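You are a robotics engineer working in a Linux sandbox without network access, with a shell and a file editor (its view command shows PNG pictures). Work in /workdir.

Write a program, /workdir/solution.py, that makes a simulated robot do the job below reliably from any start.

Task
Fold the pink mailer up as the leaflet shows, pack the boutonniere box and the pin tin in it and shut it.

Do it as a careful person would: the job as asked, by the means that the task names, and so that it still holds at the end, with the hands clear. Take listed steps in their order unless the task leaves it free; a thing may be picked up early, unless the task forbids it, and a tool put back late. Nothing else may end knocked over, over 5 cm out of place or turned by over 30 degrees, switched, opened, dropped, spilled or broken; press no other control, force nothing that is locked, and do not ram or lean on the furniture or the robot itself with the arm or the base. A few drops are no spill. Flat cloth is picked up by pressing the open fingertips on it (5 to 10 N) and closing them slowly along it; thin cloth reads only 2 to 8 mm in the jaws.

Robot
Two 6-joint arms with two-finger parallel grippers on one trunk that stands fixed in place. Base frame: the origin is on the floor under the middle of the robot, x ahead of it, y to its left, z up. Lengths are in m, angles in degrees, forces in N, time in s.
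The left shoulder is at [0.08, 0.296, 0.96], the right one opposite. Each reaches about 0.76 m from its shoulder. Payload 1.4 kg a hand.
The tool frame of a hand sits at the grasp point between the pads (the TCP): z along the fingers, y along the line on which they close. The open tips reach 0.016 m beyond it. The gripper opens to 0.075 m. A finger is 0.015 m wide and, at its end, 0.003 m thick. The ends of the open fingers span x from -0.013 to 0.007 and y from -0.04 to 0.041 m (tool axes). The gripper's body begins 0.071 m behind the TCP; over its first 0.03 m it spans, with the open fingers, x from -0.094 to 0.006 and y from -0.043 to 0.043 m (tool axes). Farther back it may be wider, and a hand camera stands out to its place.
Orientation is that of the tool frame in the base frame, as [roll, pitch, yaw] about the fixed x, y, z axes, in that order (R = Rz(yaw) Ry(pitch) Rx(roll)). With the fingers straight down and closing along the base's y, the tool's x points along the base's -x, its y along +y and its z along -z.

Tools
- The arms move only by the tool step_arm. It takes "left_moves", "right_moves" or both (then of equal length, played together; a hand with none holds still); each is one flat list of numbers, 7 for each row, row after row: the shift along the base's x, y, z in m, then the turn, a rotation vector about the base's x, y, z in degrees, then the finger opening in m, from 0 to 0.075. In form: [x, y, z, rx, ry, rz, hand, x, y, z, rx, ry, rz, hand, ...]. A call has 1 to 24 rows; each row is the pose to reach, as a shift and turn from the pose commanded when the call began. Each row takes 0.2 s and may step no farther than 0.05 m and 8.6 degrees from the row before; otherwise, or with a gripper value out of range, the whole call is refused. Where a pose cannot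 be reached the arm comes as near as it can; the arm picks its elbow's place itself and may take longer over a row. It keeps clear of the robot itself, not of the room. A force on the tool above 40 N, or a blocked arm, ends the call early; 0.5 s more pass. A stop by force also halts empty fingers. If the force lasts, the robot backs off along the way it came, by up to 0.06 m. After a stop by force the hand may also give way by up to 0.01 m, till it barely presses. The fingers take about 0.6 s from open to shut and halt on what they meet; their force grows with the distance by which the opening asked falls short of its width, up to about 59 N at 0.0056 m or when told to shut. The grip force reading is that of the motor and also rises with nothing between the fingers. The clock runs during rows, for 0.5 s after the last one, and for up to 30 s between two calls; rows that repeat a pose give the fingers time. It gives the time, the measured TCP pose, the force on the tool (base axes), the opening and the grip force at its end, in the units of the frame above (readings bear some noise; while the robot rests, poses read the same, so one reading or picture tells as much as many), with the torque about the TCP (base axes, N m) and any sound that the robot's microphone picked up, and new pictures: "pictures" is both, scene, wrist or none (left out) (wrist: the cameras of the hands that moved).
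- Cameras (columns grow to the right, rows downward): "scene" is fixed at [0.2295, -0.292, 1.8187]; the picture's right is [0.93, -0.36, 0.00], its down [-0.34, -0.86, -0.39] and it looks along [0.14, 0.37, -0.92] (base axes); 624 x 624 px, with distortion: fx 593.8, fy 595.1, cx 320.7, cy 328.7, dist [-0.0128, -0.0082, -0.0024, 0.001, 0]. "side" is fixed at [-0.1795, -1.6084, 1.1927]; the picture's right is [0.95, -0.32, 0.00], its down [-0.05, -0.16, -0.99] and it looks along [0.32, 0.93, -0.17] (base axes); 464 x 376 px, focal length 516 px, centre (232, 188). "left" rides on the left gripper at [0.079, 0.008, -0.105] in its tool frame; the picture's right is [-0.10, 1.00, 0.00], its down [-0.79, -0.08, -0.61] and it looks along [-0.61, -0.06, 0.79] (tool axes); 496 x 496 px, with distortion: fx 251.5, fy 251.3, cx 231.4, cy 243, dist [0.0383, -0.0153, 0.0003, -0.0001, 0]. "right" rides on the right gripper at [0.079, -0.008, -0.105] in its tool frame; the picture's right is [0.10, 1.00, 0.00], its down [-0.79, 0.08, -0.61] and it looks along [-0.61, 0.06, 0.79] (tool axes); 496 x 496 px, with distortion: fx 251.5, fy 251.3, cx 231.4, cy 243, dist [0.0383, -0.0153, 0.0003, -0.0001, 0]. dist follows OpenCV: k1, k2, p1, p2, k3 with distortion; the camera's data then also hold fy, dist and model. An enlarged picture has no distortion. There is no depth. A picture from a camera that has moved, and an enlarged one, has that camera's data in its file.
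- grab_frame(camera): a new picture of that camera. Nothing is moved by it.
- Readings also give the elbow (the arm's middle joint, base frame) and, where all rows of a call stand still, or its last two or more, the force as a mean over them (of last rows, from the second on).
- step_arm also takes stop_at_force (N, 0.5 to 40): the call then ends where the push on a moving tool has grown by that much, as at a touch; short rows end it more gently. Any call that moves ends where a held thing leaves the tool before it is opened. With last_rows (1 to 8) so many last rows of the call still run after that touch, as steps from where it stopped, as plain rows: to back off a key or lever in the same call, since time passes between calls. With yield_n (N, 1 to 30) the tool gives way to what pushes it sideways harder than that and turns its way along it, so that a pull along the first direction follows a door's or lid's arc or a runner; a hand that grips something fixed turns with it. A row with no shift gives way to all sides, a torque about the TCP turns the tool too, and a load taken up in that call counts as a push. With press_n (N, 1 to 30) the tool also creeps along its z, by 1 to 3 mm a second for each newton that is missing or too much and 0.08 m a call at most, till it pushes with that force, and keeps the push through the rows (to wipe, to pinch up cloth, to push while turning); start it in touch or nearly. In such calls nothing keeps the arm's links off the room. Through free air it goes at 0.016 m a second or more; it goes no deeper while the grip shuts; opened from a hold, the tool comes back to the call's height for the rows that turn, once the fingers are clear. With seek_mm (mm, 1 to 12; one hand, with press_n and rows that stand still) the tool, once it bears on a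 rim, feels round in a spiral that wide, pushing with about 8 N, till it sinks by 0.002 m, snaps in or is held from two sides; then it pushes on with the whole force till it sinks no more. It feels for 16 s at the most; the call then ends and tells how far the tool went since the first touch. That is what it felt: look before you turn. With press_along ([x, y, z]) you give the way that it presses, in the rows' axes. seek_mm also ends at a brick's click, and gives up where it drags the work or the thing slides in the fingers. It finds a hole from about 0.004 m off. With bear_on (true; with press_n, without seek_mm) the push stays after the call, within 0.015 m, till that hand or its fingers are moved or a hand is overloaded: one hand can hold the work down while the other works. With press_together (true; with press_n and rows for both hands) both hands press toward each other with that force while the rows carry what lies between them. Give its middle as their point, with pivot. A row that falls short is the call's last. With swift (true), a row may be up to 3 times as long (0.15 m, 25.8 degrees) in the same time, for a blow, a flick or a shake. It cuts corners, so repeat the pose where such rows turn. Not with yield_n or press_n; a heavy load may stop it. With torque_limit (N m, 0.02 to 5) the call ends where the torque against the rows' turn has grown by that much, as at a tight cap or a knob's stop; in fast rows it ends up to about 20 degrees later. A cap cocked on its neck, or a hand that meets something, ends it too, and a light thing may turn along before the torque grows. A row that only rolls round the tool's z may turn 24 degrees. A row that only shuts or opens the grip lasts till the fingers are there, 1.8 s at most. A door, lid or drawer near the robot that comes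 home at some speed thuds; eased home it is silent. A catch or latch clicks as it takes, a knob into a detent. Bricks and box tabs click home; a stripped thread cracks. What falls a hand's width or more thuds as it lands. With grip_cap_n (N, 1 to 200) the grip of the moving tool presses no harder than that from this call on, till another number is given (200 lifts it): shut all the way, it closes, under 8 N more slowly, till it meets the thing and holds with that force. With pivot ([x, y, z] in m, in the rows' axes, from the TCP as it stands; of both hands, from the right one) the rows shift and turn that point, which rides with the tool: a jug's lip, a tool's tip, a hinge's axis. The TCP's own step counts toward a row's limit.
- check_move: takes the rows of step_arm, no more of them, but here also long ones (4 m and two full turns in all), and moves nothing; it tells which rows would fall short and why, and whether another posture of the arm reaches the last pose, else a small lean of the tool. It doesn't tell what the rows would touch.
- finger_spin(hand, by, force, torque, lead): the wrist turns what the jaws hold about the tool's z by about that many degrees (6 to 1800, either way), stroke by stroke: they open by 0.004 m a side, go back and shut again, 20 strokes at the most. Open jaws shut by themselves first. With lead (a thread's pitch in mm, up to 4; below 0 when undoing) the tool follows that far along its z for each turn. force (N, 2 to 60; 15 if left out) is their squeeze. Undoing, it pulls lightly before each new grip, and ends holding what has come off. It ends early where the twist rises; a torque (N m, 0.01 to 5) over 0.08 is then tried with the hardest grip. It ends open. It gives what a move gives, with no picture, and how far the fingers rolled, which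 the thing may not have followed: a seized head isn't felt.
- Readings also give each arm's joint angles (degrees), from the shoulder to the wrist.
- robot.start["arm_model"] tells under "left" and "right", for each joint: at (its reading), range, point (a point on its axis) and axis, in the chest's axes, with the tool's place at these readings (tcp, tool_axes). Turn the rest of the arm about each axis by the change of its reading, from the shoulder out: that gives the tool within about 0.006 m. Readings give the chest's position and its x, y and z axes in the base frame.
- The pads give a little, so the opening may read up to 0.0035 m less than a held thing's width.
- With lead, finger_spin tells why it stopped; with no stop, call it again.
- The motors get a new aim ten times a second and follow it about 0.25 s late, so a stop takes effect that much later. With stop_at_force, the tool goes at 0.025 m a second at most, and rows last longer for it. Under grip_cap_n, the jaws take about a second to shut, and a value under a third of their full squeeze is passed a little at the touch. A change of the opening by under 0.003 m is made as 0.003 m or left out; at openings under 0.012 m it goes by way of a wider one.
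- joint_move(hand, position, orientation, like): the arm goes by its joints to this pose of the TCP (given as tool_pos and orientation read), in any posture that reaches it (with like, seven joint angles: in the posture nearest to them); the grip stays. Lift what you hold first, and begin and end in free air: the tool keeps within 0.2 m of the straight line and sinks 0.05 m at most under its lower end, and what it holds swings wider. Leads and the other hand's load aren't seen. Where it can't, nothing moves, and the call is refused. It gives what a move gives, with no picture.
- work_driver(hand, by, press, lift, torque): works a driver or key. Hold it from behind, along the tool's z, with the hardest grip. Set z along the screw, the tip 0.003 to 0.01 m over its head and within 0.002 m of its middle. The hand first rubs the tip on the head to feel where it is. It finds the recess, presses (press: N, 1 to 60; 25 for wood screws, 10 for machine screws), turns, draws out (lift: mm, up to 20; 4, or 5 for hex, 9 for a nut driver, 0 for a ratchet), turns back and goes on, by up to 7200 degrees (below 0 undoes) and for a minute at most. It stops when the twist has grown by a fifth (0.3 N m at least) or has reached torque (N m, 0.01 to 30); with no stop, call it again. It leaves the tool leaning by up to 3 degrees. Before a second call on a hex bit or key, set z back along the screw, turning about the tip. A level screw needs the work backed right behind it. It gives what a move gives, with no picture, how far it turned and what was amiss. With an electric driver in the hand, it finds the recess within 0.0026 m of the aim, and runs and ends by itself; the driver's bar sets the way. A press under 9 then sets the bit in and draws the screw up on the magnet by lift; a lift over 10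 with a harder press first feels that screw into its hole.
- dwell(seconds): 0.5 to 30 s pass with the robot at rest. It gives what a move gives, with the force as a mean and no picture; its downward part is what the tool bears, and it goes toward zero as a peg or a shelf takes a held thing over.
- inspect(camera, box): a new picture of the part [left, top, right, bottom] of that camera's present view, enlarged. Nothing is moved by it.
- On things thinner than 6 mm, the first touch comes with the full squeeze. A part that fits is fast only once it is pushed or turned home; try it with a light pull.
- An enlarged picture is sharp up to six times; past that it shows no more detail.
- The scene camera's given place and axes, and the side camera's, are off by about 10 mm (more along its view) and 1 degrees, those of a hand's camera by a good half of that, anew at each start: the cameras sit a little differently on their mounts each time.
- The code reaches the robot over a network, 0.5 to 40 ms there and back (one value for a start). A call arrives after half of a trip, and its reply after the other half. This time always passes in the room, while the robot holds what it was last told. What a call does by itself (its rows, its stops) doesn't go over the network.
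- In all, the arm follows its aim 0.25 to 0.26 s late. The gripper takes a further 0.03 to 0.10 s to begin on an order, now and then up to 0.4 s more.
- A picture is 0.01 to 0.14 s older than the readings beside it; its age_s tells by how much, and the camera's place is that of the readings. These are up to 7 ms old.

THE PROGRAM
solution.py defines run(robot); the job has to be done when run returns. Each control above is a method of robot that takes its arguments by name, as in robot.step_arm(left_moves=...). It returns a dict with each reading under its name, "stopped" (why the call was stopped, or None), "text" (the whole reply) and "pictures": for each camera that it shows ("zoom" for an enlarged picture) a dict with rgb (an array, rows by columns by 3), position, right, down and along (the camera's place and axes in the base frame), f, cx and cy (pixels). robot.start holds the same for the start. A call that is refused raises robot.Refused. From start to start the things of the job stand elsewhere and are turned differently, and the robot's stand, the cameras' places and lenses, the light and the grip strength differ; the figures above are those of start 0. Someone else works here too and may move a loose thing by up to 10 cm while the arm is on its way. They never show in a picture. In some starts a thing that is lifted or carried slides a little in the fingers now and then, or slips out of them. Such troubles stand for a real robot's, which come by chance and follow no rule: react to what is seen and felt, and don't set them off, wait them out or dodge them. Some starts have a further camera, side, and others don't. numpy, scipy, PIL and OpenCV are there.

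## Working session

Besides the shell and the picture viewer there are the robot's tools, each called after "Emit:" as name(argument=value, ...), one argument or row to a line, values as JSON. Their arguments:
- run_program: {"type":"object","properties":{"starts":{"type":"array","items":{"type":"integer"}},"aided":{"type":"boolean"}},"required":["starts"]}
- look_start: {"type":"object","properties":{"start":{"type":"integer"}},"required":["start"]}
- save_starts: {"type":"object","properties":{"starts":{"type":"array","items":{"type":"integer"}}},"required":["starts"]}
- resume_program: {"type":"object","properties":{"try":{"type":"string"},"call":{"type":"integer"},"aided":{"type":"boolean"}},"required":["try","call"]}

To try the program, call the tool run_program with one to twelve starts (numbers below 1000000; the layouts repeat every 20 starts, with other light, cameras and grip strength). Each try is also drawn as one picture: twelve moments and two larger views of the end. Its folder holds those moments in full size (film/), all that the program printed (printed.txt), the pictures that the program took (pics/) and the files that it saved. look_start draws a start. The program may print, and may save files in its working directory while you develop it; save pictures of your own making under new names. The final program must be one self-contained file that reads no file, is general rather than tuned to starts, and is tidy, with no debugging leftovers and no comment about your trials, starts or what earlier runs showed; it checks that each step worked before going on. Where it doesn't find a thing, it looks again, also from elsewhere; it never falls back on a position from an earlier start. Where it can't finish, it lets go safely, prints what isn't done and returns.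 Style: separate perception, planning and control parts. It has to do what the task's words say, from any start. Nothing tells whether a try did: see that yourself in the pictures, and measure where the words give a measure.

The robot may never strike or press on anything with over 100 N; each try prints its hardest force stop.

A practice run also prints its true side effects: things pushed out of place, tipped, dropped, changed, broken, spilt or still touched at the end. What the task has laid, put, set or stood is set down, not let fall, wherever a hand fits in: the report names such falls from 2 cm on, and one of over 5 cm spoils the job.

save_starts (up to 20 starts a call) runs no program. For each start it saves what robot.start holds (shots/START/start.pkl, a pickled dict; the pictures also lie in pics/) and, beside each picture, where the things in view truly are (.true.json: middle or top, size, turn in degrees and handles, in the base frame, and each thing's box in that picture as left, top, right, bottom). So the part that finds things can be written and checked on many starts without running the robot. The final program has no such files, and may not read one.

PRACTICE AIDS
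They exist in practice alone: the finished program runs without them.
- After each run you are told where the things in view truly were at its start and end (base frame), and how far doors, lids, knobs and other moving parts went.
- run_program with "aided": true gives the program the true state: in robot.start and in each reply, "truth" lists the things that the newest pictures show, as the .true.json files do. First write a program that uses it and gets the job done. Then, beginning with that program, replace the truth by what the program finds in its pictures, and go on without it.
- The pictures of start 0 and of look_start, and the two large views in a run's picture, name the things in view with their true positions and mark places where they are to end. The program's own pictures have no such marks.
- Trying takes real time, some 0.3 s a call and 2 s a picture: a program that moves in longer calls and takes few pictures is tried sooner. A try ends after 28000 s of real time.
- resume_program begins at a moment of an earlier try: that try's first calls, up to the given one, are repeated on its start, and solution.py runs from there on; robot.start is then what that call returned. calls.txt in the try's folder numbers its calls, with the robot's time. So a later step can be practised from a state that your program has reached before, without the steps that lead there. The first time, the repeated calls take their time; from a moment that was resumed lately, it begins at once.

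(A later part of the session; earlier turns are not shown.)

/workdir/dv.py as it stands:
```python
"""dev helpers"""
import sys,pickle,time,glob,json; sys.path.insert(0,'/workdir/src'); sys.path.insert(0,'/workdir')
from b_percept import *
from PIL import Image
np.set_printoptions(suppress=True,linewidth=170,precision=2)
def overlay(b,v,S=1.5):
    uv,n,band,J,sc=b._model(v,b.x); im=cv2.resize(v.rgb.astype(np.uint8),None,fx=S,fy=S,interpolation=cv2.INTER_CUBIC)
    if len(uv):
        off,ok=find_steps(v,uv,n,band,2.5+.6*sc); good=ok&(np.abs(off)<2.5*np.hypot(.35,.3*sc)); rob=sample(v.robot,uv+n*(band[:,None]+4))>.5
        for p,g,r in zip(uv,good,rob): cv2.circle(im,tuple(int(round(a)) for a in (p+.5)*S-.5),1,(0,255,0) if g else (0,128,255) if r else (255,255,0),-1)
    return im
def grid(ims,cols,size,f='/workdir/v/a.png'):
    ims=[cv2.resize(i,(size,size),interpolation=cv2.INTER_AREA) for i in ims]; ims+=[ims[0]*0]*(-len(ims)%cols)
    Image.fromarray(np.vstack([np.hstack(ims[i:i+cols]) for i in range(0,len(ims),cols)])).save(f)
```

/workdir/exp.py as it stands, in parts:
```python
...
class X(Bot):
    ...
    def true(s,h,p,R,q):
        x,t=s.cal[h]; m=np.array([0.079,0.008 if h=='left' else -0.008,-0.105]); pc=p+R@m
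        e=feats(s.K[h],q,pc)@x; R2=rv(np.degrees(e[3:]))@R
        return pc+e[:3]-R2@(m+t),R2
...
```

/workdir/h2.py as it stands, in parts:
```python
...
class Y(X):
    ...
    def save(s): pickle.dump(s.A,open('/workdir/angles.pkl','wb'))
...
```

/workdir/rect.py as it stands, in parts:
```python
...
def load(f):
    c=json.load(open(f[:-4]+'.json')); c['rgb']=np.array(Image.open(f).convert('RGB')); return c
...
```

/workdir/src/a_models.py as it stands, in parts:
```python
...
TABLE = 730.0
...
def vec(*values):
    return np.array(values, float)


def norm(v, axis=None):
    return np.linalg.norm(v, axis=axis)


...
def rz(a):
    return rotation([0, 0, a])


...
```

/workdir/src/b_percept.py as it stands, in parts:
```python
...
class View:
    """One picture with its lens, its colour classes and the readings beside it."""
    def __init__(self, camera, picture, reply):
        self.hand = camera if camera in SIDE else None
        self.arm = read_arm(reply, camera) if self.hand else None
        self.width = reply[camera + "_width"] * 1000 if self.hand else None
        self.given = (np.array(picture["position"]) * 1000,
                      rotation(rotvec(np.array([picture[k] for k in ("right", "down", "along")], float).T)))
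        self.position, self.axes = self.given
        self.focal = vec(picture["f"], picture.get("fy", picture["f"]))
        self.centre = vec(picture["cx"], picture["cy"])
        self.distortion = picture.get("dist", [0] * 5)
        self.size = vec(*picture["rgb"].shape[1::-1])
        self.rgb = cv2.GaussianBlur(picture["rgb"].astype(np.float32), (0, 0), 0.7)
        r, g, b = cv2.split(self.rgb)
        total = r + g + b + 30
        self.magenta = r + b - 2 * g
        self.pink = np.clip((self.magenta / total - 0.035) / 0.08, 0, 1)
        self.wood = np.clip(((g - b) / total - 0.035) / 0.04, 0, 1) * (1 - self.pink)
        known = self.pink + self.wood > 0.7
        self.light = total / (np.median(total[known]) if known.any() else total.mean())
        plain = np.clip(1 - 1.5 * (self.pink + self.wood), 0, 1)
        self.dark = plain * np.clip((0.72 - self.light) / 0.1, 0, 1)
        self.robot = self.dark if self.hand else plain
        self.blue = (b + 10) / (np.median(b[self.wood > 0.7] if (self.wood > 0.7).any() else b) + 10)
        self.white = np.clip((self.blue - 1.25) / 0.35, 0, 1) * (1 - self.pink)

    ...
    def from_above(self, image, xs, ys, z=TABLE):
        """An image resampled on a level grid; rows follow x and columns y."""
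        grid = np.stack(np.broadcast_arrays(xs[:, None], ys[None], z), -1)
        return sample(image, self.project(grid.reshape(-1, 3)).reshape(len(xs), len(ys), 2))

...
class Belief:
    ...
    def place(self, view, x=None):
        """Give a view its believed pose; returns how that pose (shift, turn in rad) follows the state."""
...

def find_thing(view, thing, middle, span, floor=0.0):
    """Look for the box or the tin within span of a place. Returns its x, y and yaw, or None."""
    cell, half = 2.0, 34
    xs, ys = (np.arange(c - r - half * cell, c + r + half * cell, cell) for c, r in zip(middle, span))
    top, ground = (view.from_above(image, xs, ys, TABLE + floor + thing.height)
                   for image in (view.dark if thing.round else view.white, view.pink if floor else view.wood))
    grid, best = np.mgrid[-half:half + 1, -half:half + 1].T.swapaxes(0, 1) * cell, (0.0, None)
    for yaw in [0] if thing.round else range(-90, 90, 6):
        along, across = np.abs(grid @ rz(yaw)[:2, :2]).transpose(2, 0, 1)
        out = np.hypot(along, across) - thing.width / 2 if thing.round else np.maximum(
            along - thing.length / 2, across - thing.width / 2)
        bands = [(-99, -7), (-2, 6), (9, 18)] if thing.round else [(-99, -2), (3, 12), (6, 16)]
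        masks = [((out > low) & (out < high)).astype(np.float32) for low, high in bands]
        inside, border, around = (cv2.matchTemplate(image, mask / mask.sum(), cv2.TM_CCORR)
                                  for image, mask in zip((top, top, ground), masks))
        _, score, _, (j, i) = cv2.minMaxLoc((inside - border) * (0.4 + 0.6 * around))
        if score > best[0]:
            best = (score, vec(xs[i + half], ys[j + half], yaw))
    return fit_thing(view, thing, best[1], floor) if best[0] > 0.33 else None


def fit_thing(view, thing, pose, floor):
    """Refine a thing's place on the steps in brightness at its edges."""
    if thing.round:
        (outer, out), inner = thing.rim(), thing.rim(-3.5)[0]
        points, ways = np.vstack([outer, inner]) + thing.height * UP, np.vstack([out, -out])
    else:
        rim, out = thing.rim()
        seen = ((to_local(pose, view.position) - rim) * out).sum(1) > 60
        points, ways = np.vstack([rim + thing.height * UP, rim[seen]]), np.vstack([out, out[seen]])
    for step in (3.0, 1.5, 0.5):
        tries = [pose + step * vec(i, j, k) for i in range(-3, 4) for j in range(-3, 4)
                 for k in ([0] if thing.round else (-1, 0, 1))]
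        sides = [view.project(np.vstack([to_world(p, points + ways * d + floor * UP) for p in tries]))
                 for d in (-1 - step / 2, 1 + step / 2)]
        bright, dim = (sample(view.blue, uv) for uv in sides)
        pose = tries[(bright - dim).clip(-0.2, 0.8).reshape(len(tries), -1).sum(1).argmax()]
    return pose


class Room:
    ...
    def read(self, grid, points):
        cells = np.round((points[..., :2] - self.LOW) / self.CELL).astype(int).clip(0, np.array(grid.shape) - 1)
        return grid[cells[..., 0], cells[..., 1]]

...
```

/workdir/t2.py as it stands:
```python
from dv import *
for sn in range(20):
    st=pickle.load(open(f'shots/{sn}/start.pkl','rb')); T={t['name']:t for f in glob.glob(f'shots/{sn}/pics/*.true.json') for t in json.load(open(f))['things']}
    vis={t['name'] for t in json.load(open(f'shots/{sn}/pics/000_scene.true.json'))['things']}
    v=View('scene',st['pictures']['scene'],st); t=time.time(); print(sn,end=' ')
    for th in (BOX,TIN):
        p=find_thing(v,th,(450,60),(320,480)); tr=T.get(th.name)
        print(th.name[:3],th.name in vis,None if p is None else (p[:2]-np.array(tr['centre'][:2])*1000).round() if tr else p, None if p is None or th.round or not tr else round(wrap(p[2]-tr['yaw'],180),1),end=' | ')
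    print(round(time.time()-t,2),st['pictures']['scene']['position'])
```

```bash
cd /workdir; cat > t3.py <<'E'
from dv import *
off={0:(22,20),1:(17,8),2:(23,13),3:(-4,6),5:(12,2),6:(10,12),7:(-8,6),8:(0,0),10:(0,0),11:(-8,4),12:(2,5),13:(-15,-10),14:(26,-12),16:(15,28),17:(6,2),19:(18,4)}
ims=[]
for sn,o in off.items():
    st=pickle.load(open(f'shots/{sn}/start.pkl','rb')); T={t['name']:t for f in glob.glob(f'shots/{sn}/pics/*.true.json') for t in json.load(open(f))['things']}
    v=View('scene',st['pictures']['scene'],st); c=np.array(T['pin tin']['centre'][:2])*1000+o; xs,ys=[np.arange(a-45,a+45,.75) for a in c]
    ims.append(np.vstack([v.from_above(v.rgb,xs,ys,748).astype(np.uint8),np.dstack([v.from_above(i,xs,ys,748)*255 for i in (v.dark,v.wood,v.white)]).astype(np.uint8)]))
    if sn in(1,6,8,11,14,17):
        im=v.from_above(v.rgb,xs,ys,748); print(sn,np.percentile(im[45:75,45:75].reshape(-1,3),20,0))
Image.fromarray(np.vstack([np.hstack(ims[:8]),np.hstack(ims[8:])])).save('v/a.png')
E
python3 t3.py
```

```text
1 [44.33 53.56 50.12]
6 [36.32 48.3  43.47]
8 [33.78 43.57 38.08]
11 [22.13 29.59 25.9 ]
14 [22.52 27.81 21.65]
17 [34.08 45.3  42.26]
```

View /workdir/v/a.png

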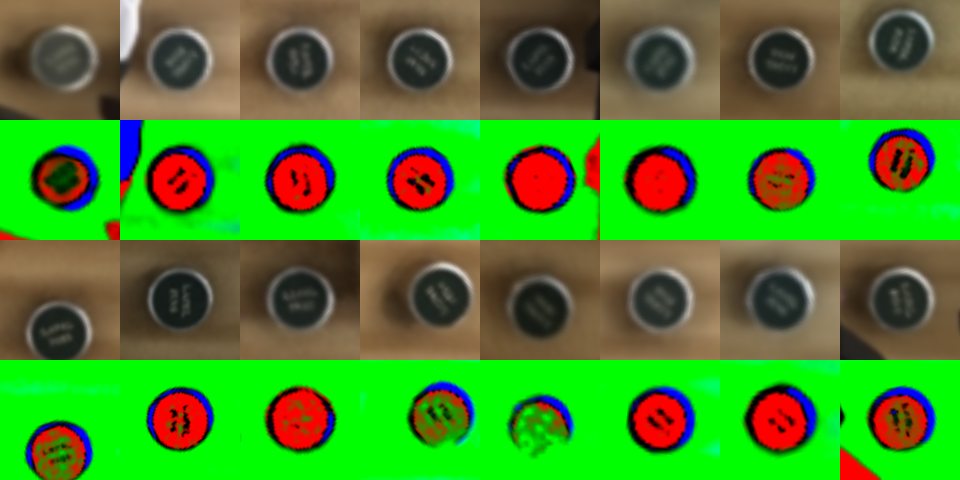

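```bash
cd /workdir; python3 - <<'E'
p='/workdir/src/b_percept.py'; s=open(p).read()
a=s.index('def find_thing('); b=s.index('def fit_thing(')
s=s[:a]+'''def find_thing(view, thing, middle, span, floor=0.0):
    """Look for the box or the tin within span of a place. Returns its x, y and yaw, or None."""
    cell, half = 2.0, 17 if thing.round else 33
    xs, ys = (np.arange(c - r - half * cell, c + r + half * cell, cell) for c, r in zip(middle, span))
    white, warm, light = (view.from_above(image, xs, ys, TABLE + floor + thing.height)
                          for image in (view.white, view.warm, view.light))
    grid, best = np.moveaxis(np.mgrid[-half:half + 1, -half:half + 1], 0, -1) * cell, (0.0, None)

    def mean(image, mask):
        return cv2.matchTemplate(image, (mask / mask.sum()).astype(np.float32), cv2.TM_CCORR)

    def likeness(image, pattern):
        return cv2.matchTemplate(image, pattern.astype(np.float32), cv2.TM_CCOEFF_NORMED).clip(0, 1)

    for yaw in [0] if thing.round else range(-90, 90, 6):
        if thing.round:
            radius = norm(grid, 2)
            match = likeness(warm, radius > 24) * likeness(light, np.interp(radius, [19, 22, 26], [0, 1.3, 1]))
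            match = np.sqrt(match) * (mean(warm, radius > 27) - mean(warm, radius < 20) > 0.3)
        else:
            out = (np.abs(grid @ rz(yaw)[:2, :2]) - [thing.length / 2, thing.width / 2]).max(2)
            match = mean(white, out < -2) - mean(white, (out > 3) & (out < 12))
            match *= 0.4 + 0.6 * mean(warm.clip(0, 1), (out > 6) & (out < 16))
        _, score, _, (j, i) = cv2.minMaxLoc(match)
        if score > best[0]:
            best = (score, vec(xs[i + half], ys[j + half], yaw))
    find_thing.score = best[0]
    return fit_thing(view, thing, best[1], floor) if best[0] > (0.6 if thing.round else 0.45) else None


'''+s[b:]
s=s.replace('''        self.dark = plain * np.clip((0.72 - self.light) / 0.1, 0, 1)
        self.robot = self.dark if self.hand else plain
        self.blue = (b + 10) / (np.median(b[self.wood > 0.7] if (self.wood > 0.7).any() else b) + 10)
''','''        self.robot = plain * np.clip((0.72 - self.light) / 0.1, 0, 1) if self.hand else plain
        table = self.wood > 0.7 if (self.wood > 0.7).any() else total > 0
        self.blue = (b + 10) / (np.median(b[table]) + 10)
        self.warm = np.clip(1 + ((r - g) / total - np.median(((r - g) / total)[table])) / 0.08, -0.3, 1.1)
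''')
open(p,'w').write(s)
E
sed -i 's/,end=. | .)/,round(find_thing.score,2),end=" | ")/' t2.py; python3 t2.py | cut -c1-90
```

```text
0 bou True [22. 20.] 0.0 0.85 | pin True [-30. 131.] None 0.61 | 0.35 [ 0.23 -0.29  1.82]
1 bou True [10.  6.] -0.5 0.81 | pin True [17.  8.] None 0.8 | 0.33 [0.1  0.   2.14]
2 bou True [36.  6.] 1.5 0.75 | pin True [23. 13.] None 0.86 | 0.33 [0.15 0.11 1.83]
3 bou True [3. 9.] 0.5 0.81 | pin True [-4.  6.] None 0.82 | 0.38 [0.18 0.13 1.78]
4 bou True [11.  0.] 0.5 0.79 | pin True [ 6. -4.] None 0.81 | 0.35 [ 0.23 -0.11  1.7 ]
5 bou True [ 16. -11.] 0.0 0.76 | pin True [12.  2.] None 0.72 | 0.37 [ 0.14 -0.03  1.77]
6 bou True [8. 4.] -1.0 0.85 | pin True [10. 12.] None 0.82 | 0.33 [0.23 0.01 1.85]
7 bou True [0. 4.] 0.5 0.85 | pin True [-8.  6.] None 0.86 | 0.32 [0.43 0.01 1.87]
8 bou True [204. 126.] 74.0 0.57 | pin True [-14.   1.] None 0.83 | 0.33 [0.13 0.19 1.74]
9 bou True [-16.  14.] 0.5 0.84 | pin True [-28.  20.] None 0.85 | 0.32 [ 0.09 -0.06  1.81
10 bou True [480. 358.] -6.5 0.57 | pin True [25. -1.] None 0.86 | 0.34 [0.21 0.3  1.83]
11 bou True [218. 366.] -28.0 0.56 | pin True [-8.  4.] None 0.84 | 0.37 [0.22 0.32 1.73]
12 bou True [-2. -1.] -0.5 0.82 | pin True [2. 5.] None 0.75 | 0.33 [0.3  0.05 1.87]
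13 bou True [-15. -10.] 1.0 0.76 | pin True [-18.   6.] None 0.81 | 0.32 [ 0.26 -0.15  1.7
14 bou True [ 26. -12.] 0.0 0.83 | pin True [ 32. -12.] None 0.86 | 0.35 [ 0.16 -0.1   1.7
15 bou True None None 0.44 | pin True [-180.  224.] None 0.7 | 0.33 [ 0.18 -0.14  1.73]
16 bou True [20. 34.] 0.0 0.84 | pin True [15. 28.] None 0.83 | 0.38 [0.49 0.05 1.82]
17 bou True [ 6. -5.] -0.5 0.8 | pin True [6. 2.] None 0.82 | 0.34 [ 0.14 -0.04  1.8 ]
18 bou True [ 2. -0.] 0.0 0.58 | pin True [ -32. -449.] None 0.69 | 0.32 [ 0.17 -0.01  1.7
19 bou True [18.  4.] -0.5 0.82 | pin True [18.  5.] None 0.74 | 0.32 [ 0.12 -0.15  1.76]
```

```bash
cd /workdir; python3 - <<'E'
p='/workdir/src/b_percept.py'; s=open(p).read()
a=s.index('def find_thing('); b=s.index('def fit_thing(')
s=s[:a]+'''def find_thing(view, thing, middle, span, floor=0.0):
    """Look for the box or the tin within span of a place, on the table or on the mailer's floor.
    Returns its x, y and yaw, or None."""
    cell, half = 2.0, 17 if thing.round else 33
    xs, ys = (np.arange(c - r - half * cell, c + r + half * cell, cell) for c, r in zip(middle, span))
    white, warm, light, ground = (
        view.from_above(image, xs, ys, TABLE + floor + thing.height)
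        for image in (view.white, view.warm, view.light, view.pink if floor else view.wood))
    grid, best = np.moveaxis(np.mgrid[-half:half + 1, -half:half + 1], 0, -1) * cell, (0.0, None)

    def mean(image, mask):
        return cv2.matchTemplate(image, (mask / mask.sum()).astype(np.float32), cv2.TM_CCORR)

    def likeness(image, pattern):
        return cv2.matchTemplate(image, pattern.astype(np.float32), cv2.TM_CCOEFF_NORMED).clip(0, 1)

    for yaw in [0] if thing.round else range(-90, 90, 6):
        if thing.round:
            out = norm(grid, 2) - thing.width / 2
            match = likeness(warm, out > 0) * likeness(light, np.interp(out, [-5, -2, 2], [0, 1.3, 0.8]))
            match = np.sqrt(match) * (1 - mean(warm.clip(0, 1), out < -4))
        else:
            out = (np.abs(grid @ rz(yaw)[:2, :2]) - [thing.length / 2, thing.width / 2]).max(2)
            match = mean(white, out < -2) - mean(white, (out > 3) & (out < 12))
        match *= 0.3 + 0.7 * mean(ground, (out > 6) & (out < 16))
        _, score, _, (j, i) = cv2.minMaxLoc(match)
        if score > best[0]:
            best = (score, vec(xs[i + half], ys[j + half], yaw))
    find_thing.score = best[0]
    return fit_thing(view, thing, best[1], floor) if best[0] > 0.4 else None


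'''+s[b:]
open(p,'w').write(s)
E
python3 t2.py | cut -c1-80
```

```text
0 bou True [22. 20.] 0.0 0.85 | pin True [21. 23.] None 0.54 | 0.39 [ 0.23 -0.29
1 bou True [10.  6.] -0.5 0.8 | pin True [17.  8.] None 0.76 | 0.35 [0.1  0.   2
2 bou True [36.  6.] 1.5 0.75 | pin True [23. 13.] None 0.86 | 0.32 [0.15 0.11 1
3 bou True [3. 9.] 1.0 0.81 | pin True [-4.  6.] None 0.83 | 0.31 [0.18 0.13 1.7
4 bou True [11.  0.] 0.5 0.79 | pin True [ 6. -4.] None 0.82 | 0.29 [ 0.23 -0.11
5 bou True [ 16. -11.] 0.0 0.77 | pin True [12.  2.] None 0.74 | 0.29 [ 0.14 -0.
6 bou True [8. 4.] -1.0 0.85 | pin True [10. 12.] None 0.82 | 0.31 [0.23 0.01 1.
7 bou True [-0.  4.] 0.0 0.83 | pin True [-8.  6.] None 0.87 | 0.31 [0.43 0.01 1
8 bou True [147. 776.] 87.5 0.51 | pin True [-14.   1.] None 0.83 | 0.33 [0.13 0
9 bou True [-16.  14.] 0.5 0.84 | pin True [-28.  20.] None 0.87 | 0.33 [ 0.09 -
10 bou True [412. 761.] 67.0 0.47 | pin True [25. -1.] None 0.86 | 0.33 [0.21 0.
11 bou True [218. 366.] -28.0 0.45 | pin True [-8.  4.] None 0.85 | 0.32 [0.22 0
12 bou True [-2. -1.] -0.5 0.83 | pin True [2. 5.] None 0.76 | 0.33 [0.3  0.05 1
13 bou True [-15. -10.] 1.0 0.74 | pin True [-18.   6.] None 0.8 | 0.35 [ 0.26 -
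14 bou True [ 26. -12.] 0.0 0.84 | pin True [ 32. -12.] None 0.85 | 0.36 [ 0.16 
15 bou True None None 0.37 | pin True [-158.   60.] None 0.42 | 0.32 [ 0.18 -0.1
16 bou True [20. 34.] 0.0 0.84 | pin True [15. 28.] None 0.83 | 0.33 [0.49 0.05 
17 bou True [ 6. -5.] -0.5 0.8 | pin True [6. 2.] None 0.81 | 0.3 [ 0.14 -0.04  
18 bou True [ 2. -0.] 0.0 0.54 | pin True [-7.  4.] None 0.44 | 0.3 [ 0.17 -0.01
19 bou True [18.  4.] -0.5 0.84 | pin True [18.  5.] None 0.76 | 0.31 [ 0.12 -0.
```

```bash
cd /workdir; python3 -c "
import pickle
st,out=pickle.load(open('runs/058_start0/cal.pkl','rb')); r=out[1]; print([k for k in r]); print({k:(v.shape if k=='rgb' else v) for k,v in r['pictures']['zoom'].items()}); print(out[2]['text'][:1500]); print(st['pictures']['scene']['down'])"; grep -h "^w1\|^w2\|^pinch\|^rolled\|^rest\|^upB\|^upF\|^unwing" runs/04[0-7]*/printed.txt runs/037*/printed.txt runs/049*/printed.txt | cut -c1-190 | tail -24; grep -h NOTE runs/*/printed.txt | cut -c1-150 | sed 's/[0-9.]\+/N/g' | sort | uniq -c | sort -rn | head
```

```text
['stopped', 'text', 't', 'left_tool_pos', 'left_orientation', 'left_wrist_force', 'left_torque', 'left_width', 'left_grip_force', 'left_joint angles', 'left_elbow', 'right_tool_pos', 'right_orientation', 'right_wrist_force', 'right_torque', 'right_width', 'right_grip_force', 'right_joint angles', 'right_elbow', "left joints allow a turn about the tool's z of", "right joints allow a turn about the tool's z of", 'chest position', 'chest axes', 'truth', 'pictures', '1.83 times; it has an f, cx and cy of its own']
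{'position': array([ 0.2295, -0.292 ,  1.8187]), 'right': array([ 0.9312, -0.3646,  0.    ]), 'down': array([-0.3353, -0.8563, -0.3928]), 'along': array([ 0.1432,  0.3658, -0.9196]), 'f': 1085.2, 'cx': 263.9, 'cy': 244.6, 'age_s': 0.029, 'rgb': (624, 624, 3)}
t: 6.9
left_tool_pos: [0.3578, 0.1419, 0.8801]
left_orientation: [-179.9, -0.3, 179.9]
left_wrist_force: [-0.8, 1.0, -0.1]
left_torque: [0.03, 0.0, 0.02]
left_width: 0.0751
left_grip_force: 0.0
left_joint angles: [24.8, 26.3, 0.0, 95.1, 58.8, 89.8, 24.6]
left_elbow: [0.1841, 0.2433, 1.1971]
right_tool_pos: [0.3583, -0.1393, 0.8762]
right_orientation: [179.8, -0.3, -179.7]
right_wrist_force: [-1.6, -0.7, -0.1]
right_torque: [0.02, 0.05, 0.0]
right_width: 0.0751
right_grip_force: 0.0
right_joint angles: [25.1, 26.9, 0.0, 95.1, 58.2, 89.7, 24.7]
right_elbow: [0.1861, -0.241, 1.1951]
left joints allow a turn about the tool's z of: [150.0, -90.0]
right joints allow a turn about the tool's z of: [90.0, -150.0]
chest position: [-0.0001, 0.0001, 0.96]
chest axes: [[1.0, 0.0, 0.0], [0.0, 1.0, 0.0], [0.0, 0.0, 1.0]]
[-0.3353 -0.8563 -0.3928]
pinch [-12.  84.  19.] [-0.  0. -4.] 9.0 31.5 lFE=90 lBE=90 F=90 lW=-9 B=89 rI=99 rBE=90 rFE=90 rO=90 rT=80 lI=122 lT=58 lO=90 | [368.   7.] 3.3
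pinch [-12.  84.  20.] [0. 0. 0.] 11.4 5.5 lFE=90 lBE=90 F=90 lW=-9 B=89 rI=99 rBE=90 rFE=90 rO=90 rT=80 lI=122 lT=54 lO=90 | [369.   1.] 2.7
pinch [-14.  86.  15.] [ 2. -4.  0.] 11.7 8.4 lFE=90 lBE=90 F=90 lW=-9 B=89 rI=99 rBE=90 rFE=90 rO=90 rT=80 lI=122 lT=56 lO=90 | [354.  15.] 9.2
pinch [-14.  86.  15.] [ 1. -6. -0.] 9.3 31.9 lFE=90 lBE=90 F=90 lW=-9 B=89 rI=99 rBE=90 rFE=90 rO=90 rT=80 lI=121 lT=58 lO=90 | [354.  20.] 9.2
pinch [-13.  84.  17.] [ 2. -4. -0.] 10.5 10.9 lFE=90 lBE=90 F=90 lW=-9 B=89 rI=99 rBE=90 rFE=90 rO=90 rT=80 lI=121 lT=58 lO=90 | [357.  17.] 8.2
pinch [-13.  86.  20.] [ 0. -3. -1.] 13.2 7.5 lFE=90 lBE=90 F=90 lW=-9 B=89 rI=99 rBE=90 rFE=90 rO=90 rT=80 lI=123 lT=53 lO=90 | [352.  17.] 9.8
pinch [-13.  86.  19.] [ 3. -9. -2.] 9.6 31.9 lFE=90 lBE=90 F=90 lW=-9 B=89 rI=99 rBE=90 rFE=90 rO=90 rT=80 lI=121 lT=58 lO=90 | [352.  24.] 10.2
pinch [-13.  86.  19.] [ 1. -3. -0.] 12.0 8.2 lFE=90 lBE=90 F=90 lW=-9 B=89 rI=99 rBE=90 rFE=90 rO=90 rT=80 lI=121 lT=56 lO=90 | [353.  21.] 9.8
rolled lFE=89 lBE=89 F=90 lW=-9 B=89 rI=99 rBE=90 rFE=90 rO=90 rT=80 lI=80 lT=33 lO=64 | [353.   9.] 11.5
w1 lFE=92 lBE=94 F=90 lW=-9 B=89 rI=99 rBE=90 rFE=90 rO=90 rT=80 lI=23 lO=46 | [405.  -6.] -0.6
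w2top lFE=92 lBE=92 F=90 lW=-9 B=89 rI=99 rBE=90 rFE=90 rO=90 rT=80 lI=43 lT=82 lO=86 | [405.  -6.] -0.5
w2 lFE=91 lBE=92 F=90 lW=-9 B=89 rI=99 rBE=90 rFE=90 rO=90 rT=80 lI=23 lT=47 lO=40 | [405.  -6.] -0.4
pinch [-12.  80.  21.] [-2.  2.  3.] 21.6 11.7 lFE=90 lBE=89 F=90 lW=-9 B=89 rI=99 rBE=90 rFE=90 rO=90 rT=80 lI=77 lT=88 lO=89 | [406.  -6.] -0.4
pinch [-12.  86.  21.] [-0. -1.  6.] 10.8 30.8 lFE=90 lBE=90 F=90 lW=-9 B=89 rI=99 rBE=90 rFE=90 rO=90 rT=80 lI=108 lT=70 lO=90 | [406.  -6.] -0.4
pinch [-12.  86.  21.] [ 1. -1. -0.] 9.3 20.3 lFE=90 lBE=90 F=90 lW=-9 B=89 rI=99 rBE=90 rFE=90 rO=90 rT=80 lI=110 lT=70 lO=90 | [406.  -6.] -0.4
pinch [-12.  85.  20.] [-1. -1.  3.] 11.7 10.1 lFE=90 lBE=90 F=90 lW=-9 B=89 rI=99 rBE=90 rFE=90 rO=90 rT=80 lI=103 lT=76 lO=90 | [406.  -6.] -0.4
pinch [-11.  86.  20.] [ 2. -3.  3.] 9.9 31.8 lFE=90 lBE=90 F=90 lW=-9 B=89 rI=99 rBE=90 rFE=90 rO=90 rT=80 lI=103 lT=77 lO=90 | [406.  -5.] 0.1
pinch [-12.  86.  19.] [ 0. -1.  3.] 11.4 8.7 lFE=90 lBE=90 F=90 lW=-9 B=89 rI=99 rBE=90 rFE=90 rO=90 rT=80 lI=102 lT=77 lO=90 | [406.  -5.] 0.1
rolled lFE=90 lBE=90 F=90 lW=-9 B=89 rI=99 rBE=90 rFE=90 rO=90 rT=80 lI=99 lT=80 lO=90 | [405.  -4.] 1.0
rest lFE=-23 lBE=-16 F=82 lW=26 B=81 rI=12 rBE=-16 rFE=-23 | [392.  -9.] -5.4
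rest lFE=92 lBE=-16 F=80 lW=26 B=81 rI=12 rBE=-16 rFE=-23 | [392. -10.] -5.4
rest lFE=92 lBE=94 F=80 lW=26 B=74 rI=12 rBE=-16 rFE=-23 | [392. -10.] -5.5
restW F=90 B=89 lFE=90 lBE=90 lO=90 lT=80 lI=99 rO=90 rT=80 rI=99 rFE=90 rBE=90 lW=155 | [422. -14.] 0.8
restW F=90 B=89 lFE=90 lBE=90 lO=90 lT=80 lI=99 rO=90 rT=80 rI=99 rFE=90 rBE=90 lW=93 rW=93 | [421. -13.] -0.0
     32 NOTE right hand out of reach, approached as far as the arm can: row N (row N: the arm can't take that pose from this posture; short by N m and N
     28 NOTE right hand out of reach, approached as far as the arm can: row N (row N: the arm would meet the robot's body; short by N m and N degrees)
     23 NOTE right hand out of reach, approached as far as the arm can: row N (row N: joint N at its end (N is at the shoulder); short by N m and N degr
     21 NOTE left hand out of reach, approached as far as the arm can: row N (row N: the arm would meet the robot's body; short by N m and N degrees)
     10 NOTE stopped in row N (right hand): the force on the tool passed its limit at N N (the readings are from after the stop); the commanded pose is now t
      9 NOTE stopped in row N (left hand): the force on the tool passed its limit at N N (the readings are from after the stop); the commanded pose is now th
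      6 NOTE stopped in row N (left hand): the held thing left the tool; the commanded pose is now the measured one
      6 NOTE left hand out of reach, approached as far as the arm can: row N (row N: the arm would meet the other arm; short by N m and N degrees)
      4 NOTE left hand out of reach, approached as far as the arm can: row N (row N: the arm can't take that pose from this posture; short by N m and N 
      4 NOTE left hand out of reach, approached as far as the arm can: row N (row N: joint N at its end (N is at the shoulder); short by N m and N degre
```

```bash
cd /workdir; cut -c1-130 runs/047_start3/printed.txt | head -50; cut -c1-150 runs/055_start3/printed.txt | sed 's/F=90.*rBE=90//' | head -40; grep -h "^up[BF]\|^unwing\|^pull\|^push" runs/04[0-2]*/printed.txt | cut -c1-170
```

```text
s lFE=91 lBE=91 F=90 lW=-9 B=89 rI=99 rBE=90 rFE=90 rO=90 rT=80 lI=23 lT=47 lO=40 | [405.  -6.] -0.4
2: lO=66 lT=54 lI=24 e [-1  0  1] off [1 2 1]
4: lO=85 lT=72 lI=32 e [0 1 1] off [0 3 0]
5: lO=87 lT=81 lI=53 e [-1  1  1] off [-2  7 -3]
6: lO=89 lT=91 lI=63 e [-1  1 -1] off [-6 10 -3]
8: lO=89 lT=89 lI=76 e [ 1  1 -1] off [-4 10 -5]
pinch [-12.  80.  21.] [-2.  2.  3.] 21.6 11.7 lFE=90 lBE=89 F=90 lW=-9 B=89 rI=99 rBE=90 rFE=90 rO=90 rT=80 lI=77 lT=88 lO=89 | [
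pinch [-12.  86.  21.] [-0. -1.  6.] 10.8 30.8 lFE=90 lBE=90 F=90 lW=-9 B=89 rI=99 rBE=90 rFE=90 rO=90 rT=80 lI=108 lT=70 lO=90 | 
pinch [-12.  86.  21.] [ 1. -1. -0.] 9.3 20.3 lFE=90 lBE=90 F=90 lW=-9 B=89 rI=99 rBE=90 rFE=90 rO=90 rT=80 lI=110 lT=70 lO=90 | [
6 [-12.  87.  20.] [ 0. -4.  6.] 23.8 69.7 110.1 None
12 [-13.  87.  19.] [ 3. -6. 12.] 24.0 69.8 109.9 None
18 [-15.  88.  17.] [-2. -4. 16.] 23.8 70.6 109.4 None
24 [-16.  89.  16.] [-1. -3. 19.] 22.6 71.7 108.4 None
30 [-19.  90.  13.] [-1. -4. 23.] 23.7 73.9 106.2 None
pinch [-12.  85.  20.] [-1. -1.  3.] 11.7 10.1 lFE=90 lBE=90 F=90 lW=-9 B=89 rI=99 rBE=90 rFE=90 rO=90 rT=80 lI=103 lT=76 lO=90 | 
pinch [-11.  86.  20.] [ 2. -3.  3.] 9.9 31.8 lFE=90 lBE=90 F=90 lW=-9 B=89 rI=99 rBE=90 rFE=90 rO=90 rT=80 lI=103 lT=77 lO=90 | [
pinch [-12.  86.  19.] [ 0. -1.  3.] 11.4 8.7 lFE=90 lBE=90 F=90 lW=-9 B=89 rI=99 rBE=90 rFE=90 rO=90 rT=80 lI=102 lT=77 lO=90 | [
6 [-13.  85.  18.] [ 0. -0.  7.] 7.8 77.9 101.3 None
12 [-13.  85.  17.] [ 2. -1.  8.] 7.6 78.8 100.5 None
18 [-15.  86.  15.] [ 0. -1. 11.] 7.4 79.8 99.5 None
NOTE heard: click, click
24 [-16.  87.  13.] [ 4. -2. 11.] 8.6 80.3 99.0 click, click
30 [-18.  88.  11.] [ 3. -3.  9.] 8.7 80.3 99.0 None
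rolled lFE=90 lBE=90 F=90 lW=-9 B=89 rI=99 rBE=90 rFE=90 rO=90 rT=80 lI=99 lT=80 lO=90 | [405.  -4.] 1.0
end lFE=90 lBE=90 F=90 lW=-9 B=89 rI=99 rBE=90 rFE=90 rO=90 rT=80 lI=99 lT=80 lO=90 | [382. -17.] -2.3
pressT [ -9. -86.  66.] [ 0. -6. 26.] 0.0 41.2  | [421. -12.] -0.
gripK [ 62.  24. 211.] [-3.  2.  0.] 2.4 32.7  | [421. -12.] -0.3
topK [ 48.  25. 181.] [-1.  2.  2.] 2.4 33.5  | [421. 
restK F=90 B=89 K=54 lW=93 rW=93 lO=90 rO=90 lT=80 rT=86 lI=99 rI=93 lFE=90 rFE=91 lBE=90 rBE=91 | [420. -11.] -0.1
0: L=6 K=60 e [1 0 0] off [1 1 0]
2: L=9 K=74 e [-1 -1  1] off [ 1 -1  0]
2: L=11 K=86 e [1 0 0] off [ 1 -2  2]
4: L=9 K=100 e [-1  1  1] off [ 0 -2  1]
4: L=9 K=111 e [ 0  1 -2] off [ 1 -1 -1]
6: L=20 K=123 e [6 2 1] off [7 1 0]
6: L=37 K=122 e [ 5 -1  3] off [13  2  3]
8: L=51 K=123 e [ 3 -1  5] off [12  0  7]
8: L=58 K=121 e [ 1 -2  1] off [12 -1  8]
10: L=70 K=111 e [ 3 -3  4] off [10 -3  9]
10: L=75 K=108 e [ 2 -3  4] off [10 -4  9]
tucked [-52.  -3.  65.] [-2. -1.  4.] 38.7 2.1 F=90 B=91 L=75 K=108 lW=93 rW=93 lO=90 rO=90 lT=80 rT=87 lI=99 rI=93 lFE=90 rFE=91 lBE=90 rBE=91 | [421
72: L=75 K=104 e [ 0 -1  5] off [10 -5 14]
76: L=69 K=104 e [-6  1 -5] off [ 5 -4  9]
80: L=68 K=104 e [ -9   0 -12] off [-2 -4 -1]
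84: L=67 K=106 e [-11   0 -15] off [-11  -4 -13]
NOTE stopped in row 3 (left hand): the force on the tool passed its limit at 52 N (the readings are from after the stop); the commanded pose is now th
88: L=65 K=106 e [-17  -1 -26] off [-12  -2 -16] mv[ 5. -0.] -0
90: L=66 K=106 e [-13  12 -17] off [-12   4 -16] mv[  6. -13.] 1
91: L=66 K=106 e [-13  11 -20] off [-11   6 -16] mv[  6. -13.] 1
pressed [-18.  -3.  90.] [-2.  5. 21.] 59.4 0.0 F=91 B=91 L=66 K=106 lW=93 rW=107 lO=90 rO=90 lT=80 rT=86 lI=99 rI=93 lFE=90 rFE=90 lBE=90 rBE=91 | [4
None
shut F=90 B=91 L=80 K=98 lW=93 rW=108 lO=90 rO=90 lT=80 rT=86 lI=99 rI=93 lFE=90 rFE=90 lBE=90 rBE=91 | [418. -19.] 2.3
end F=90 B=91 L=80 K=98 lW=92 rW=93 lO=90 rO=90 lT=80 rT=86 lI=99 rI=93 lFE=90 rFE=90 lBE=90 rBE=91 | [420.  -9.] 2.6
pullB [ 32. -52. 219.] [3. 0. 1.] 50.4 0.3 lFE=92 lBE=94 F=78 lW=26 B=92 L=6 rI=12 K=2 rBE=94 rFE=93 | [392. -10.] -5.4
upB lFE=92 lBE=94 F=78 lW=25 B=90 rI=12 rBE=94 rFE=93 | [393. -10.] -5.4
pushF [-57. -58.  52.] [-3. -0.  1.] 0.0 37.4 lFE=92 lBE=94 F=92 lW=25 B=90 rI=12 rBE=94 rFE=93 | [393. -10.] -5.4
upF lFE=92 lBE=94 F=91 lW=25 B=90 rI=12 rBE=94 rFE=93 | [393. -10.] -5.4
unwing lFE=92 lBE=94 F=90 lW=-9 B=88 rI=99 rBE=90 rFE=90 rO=90 rT=80 | [366.   6.] -0.9
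```

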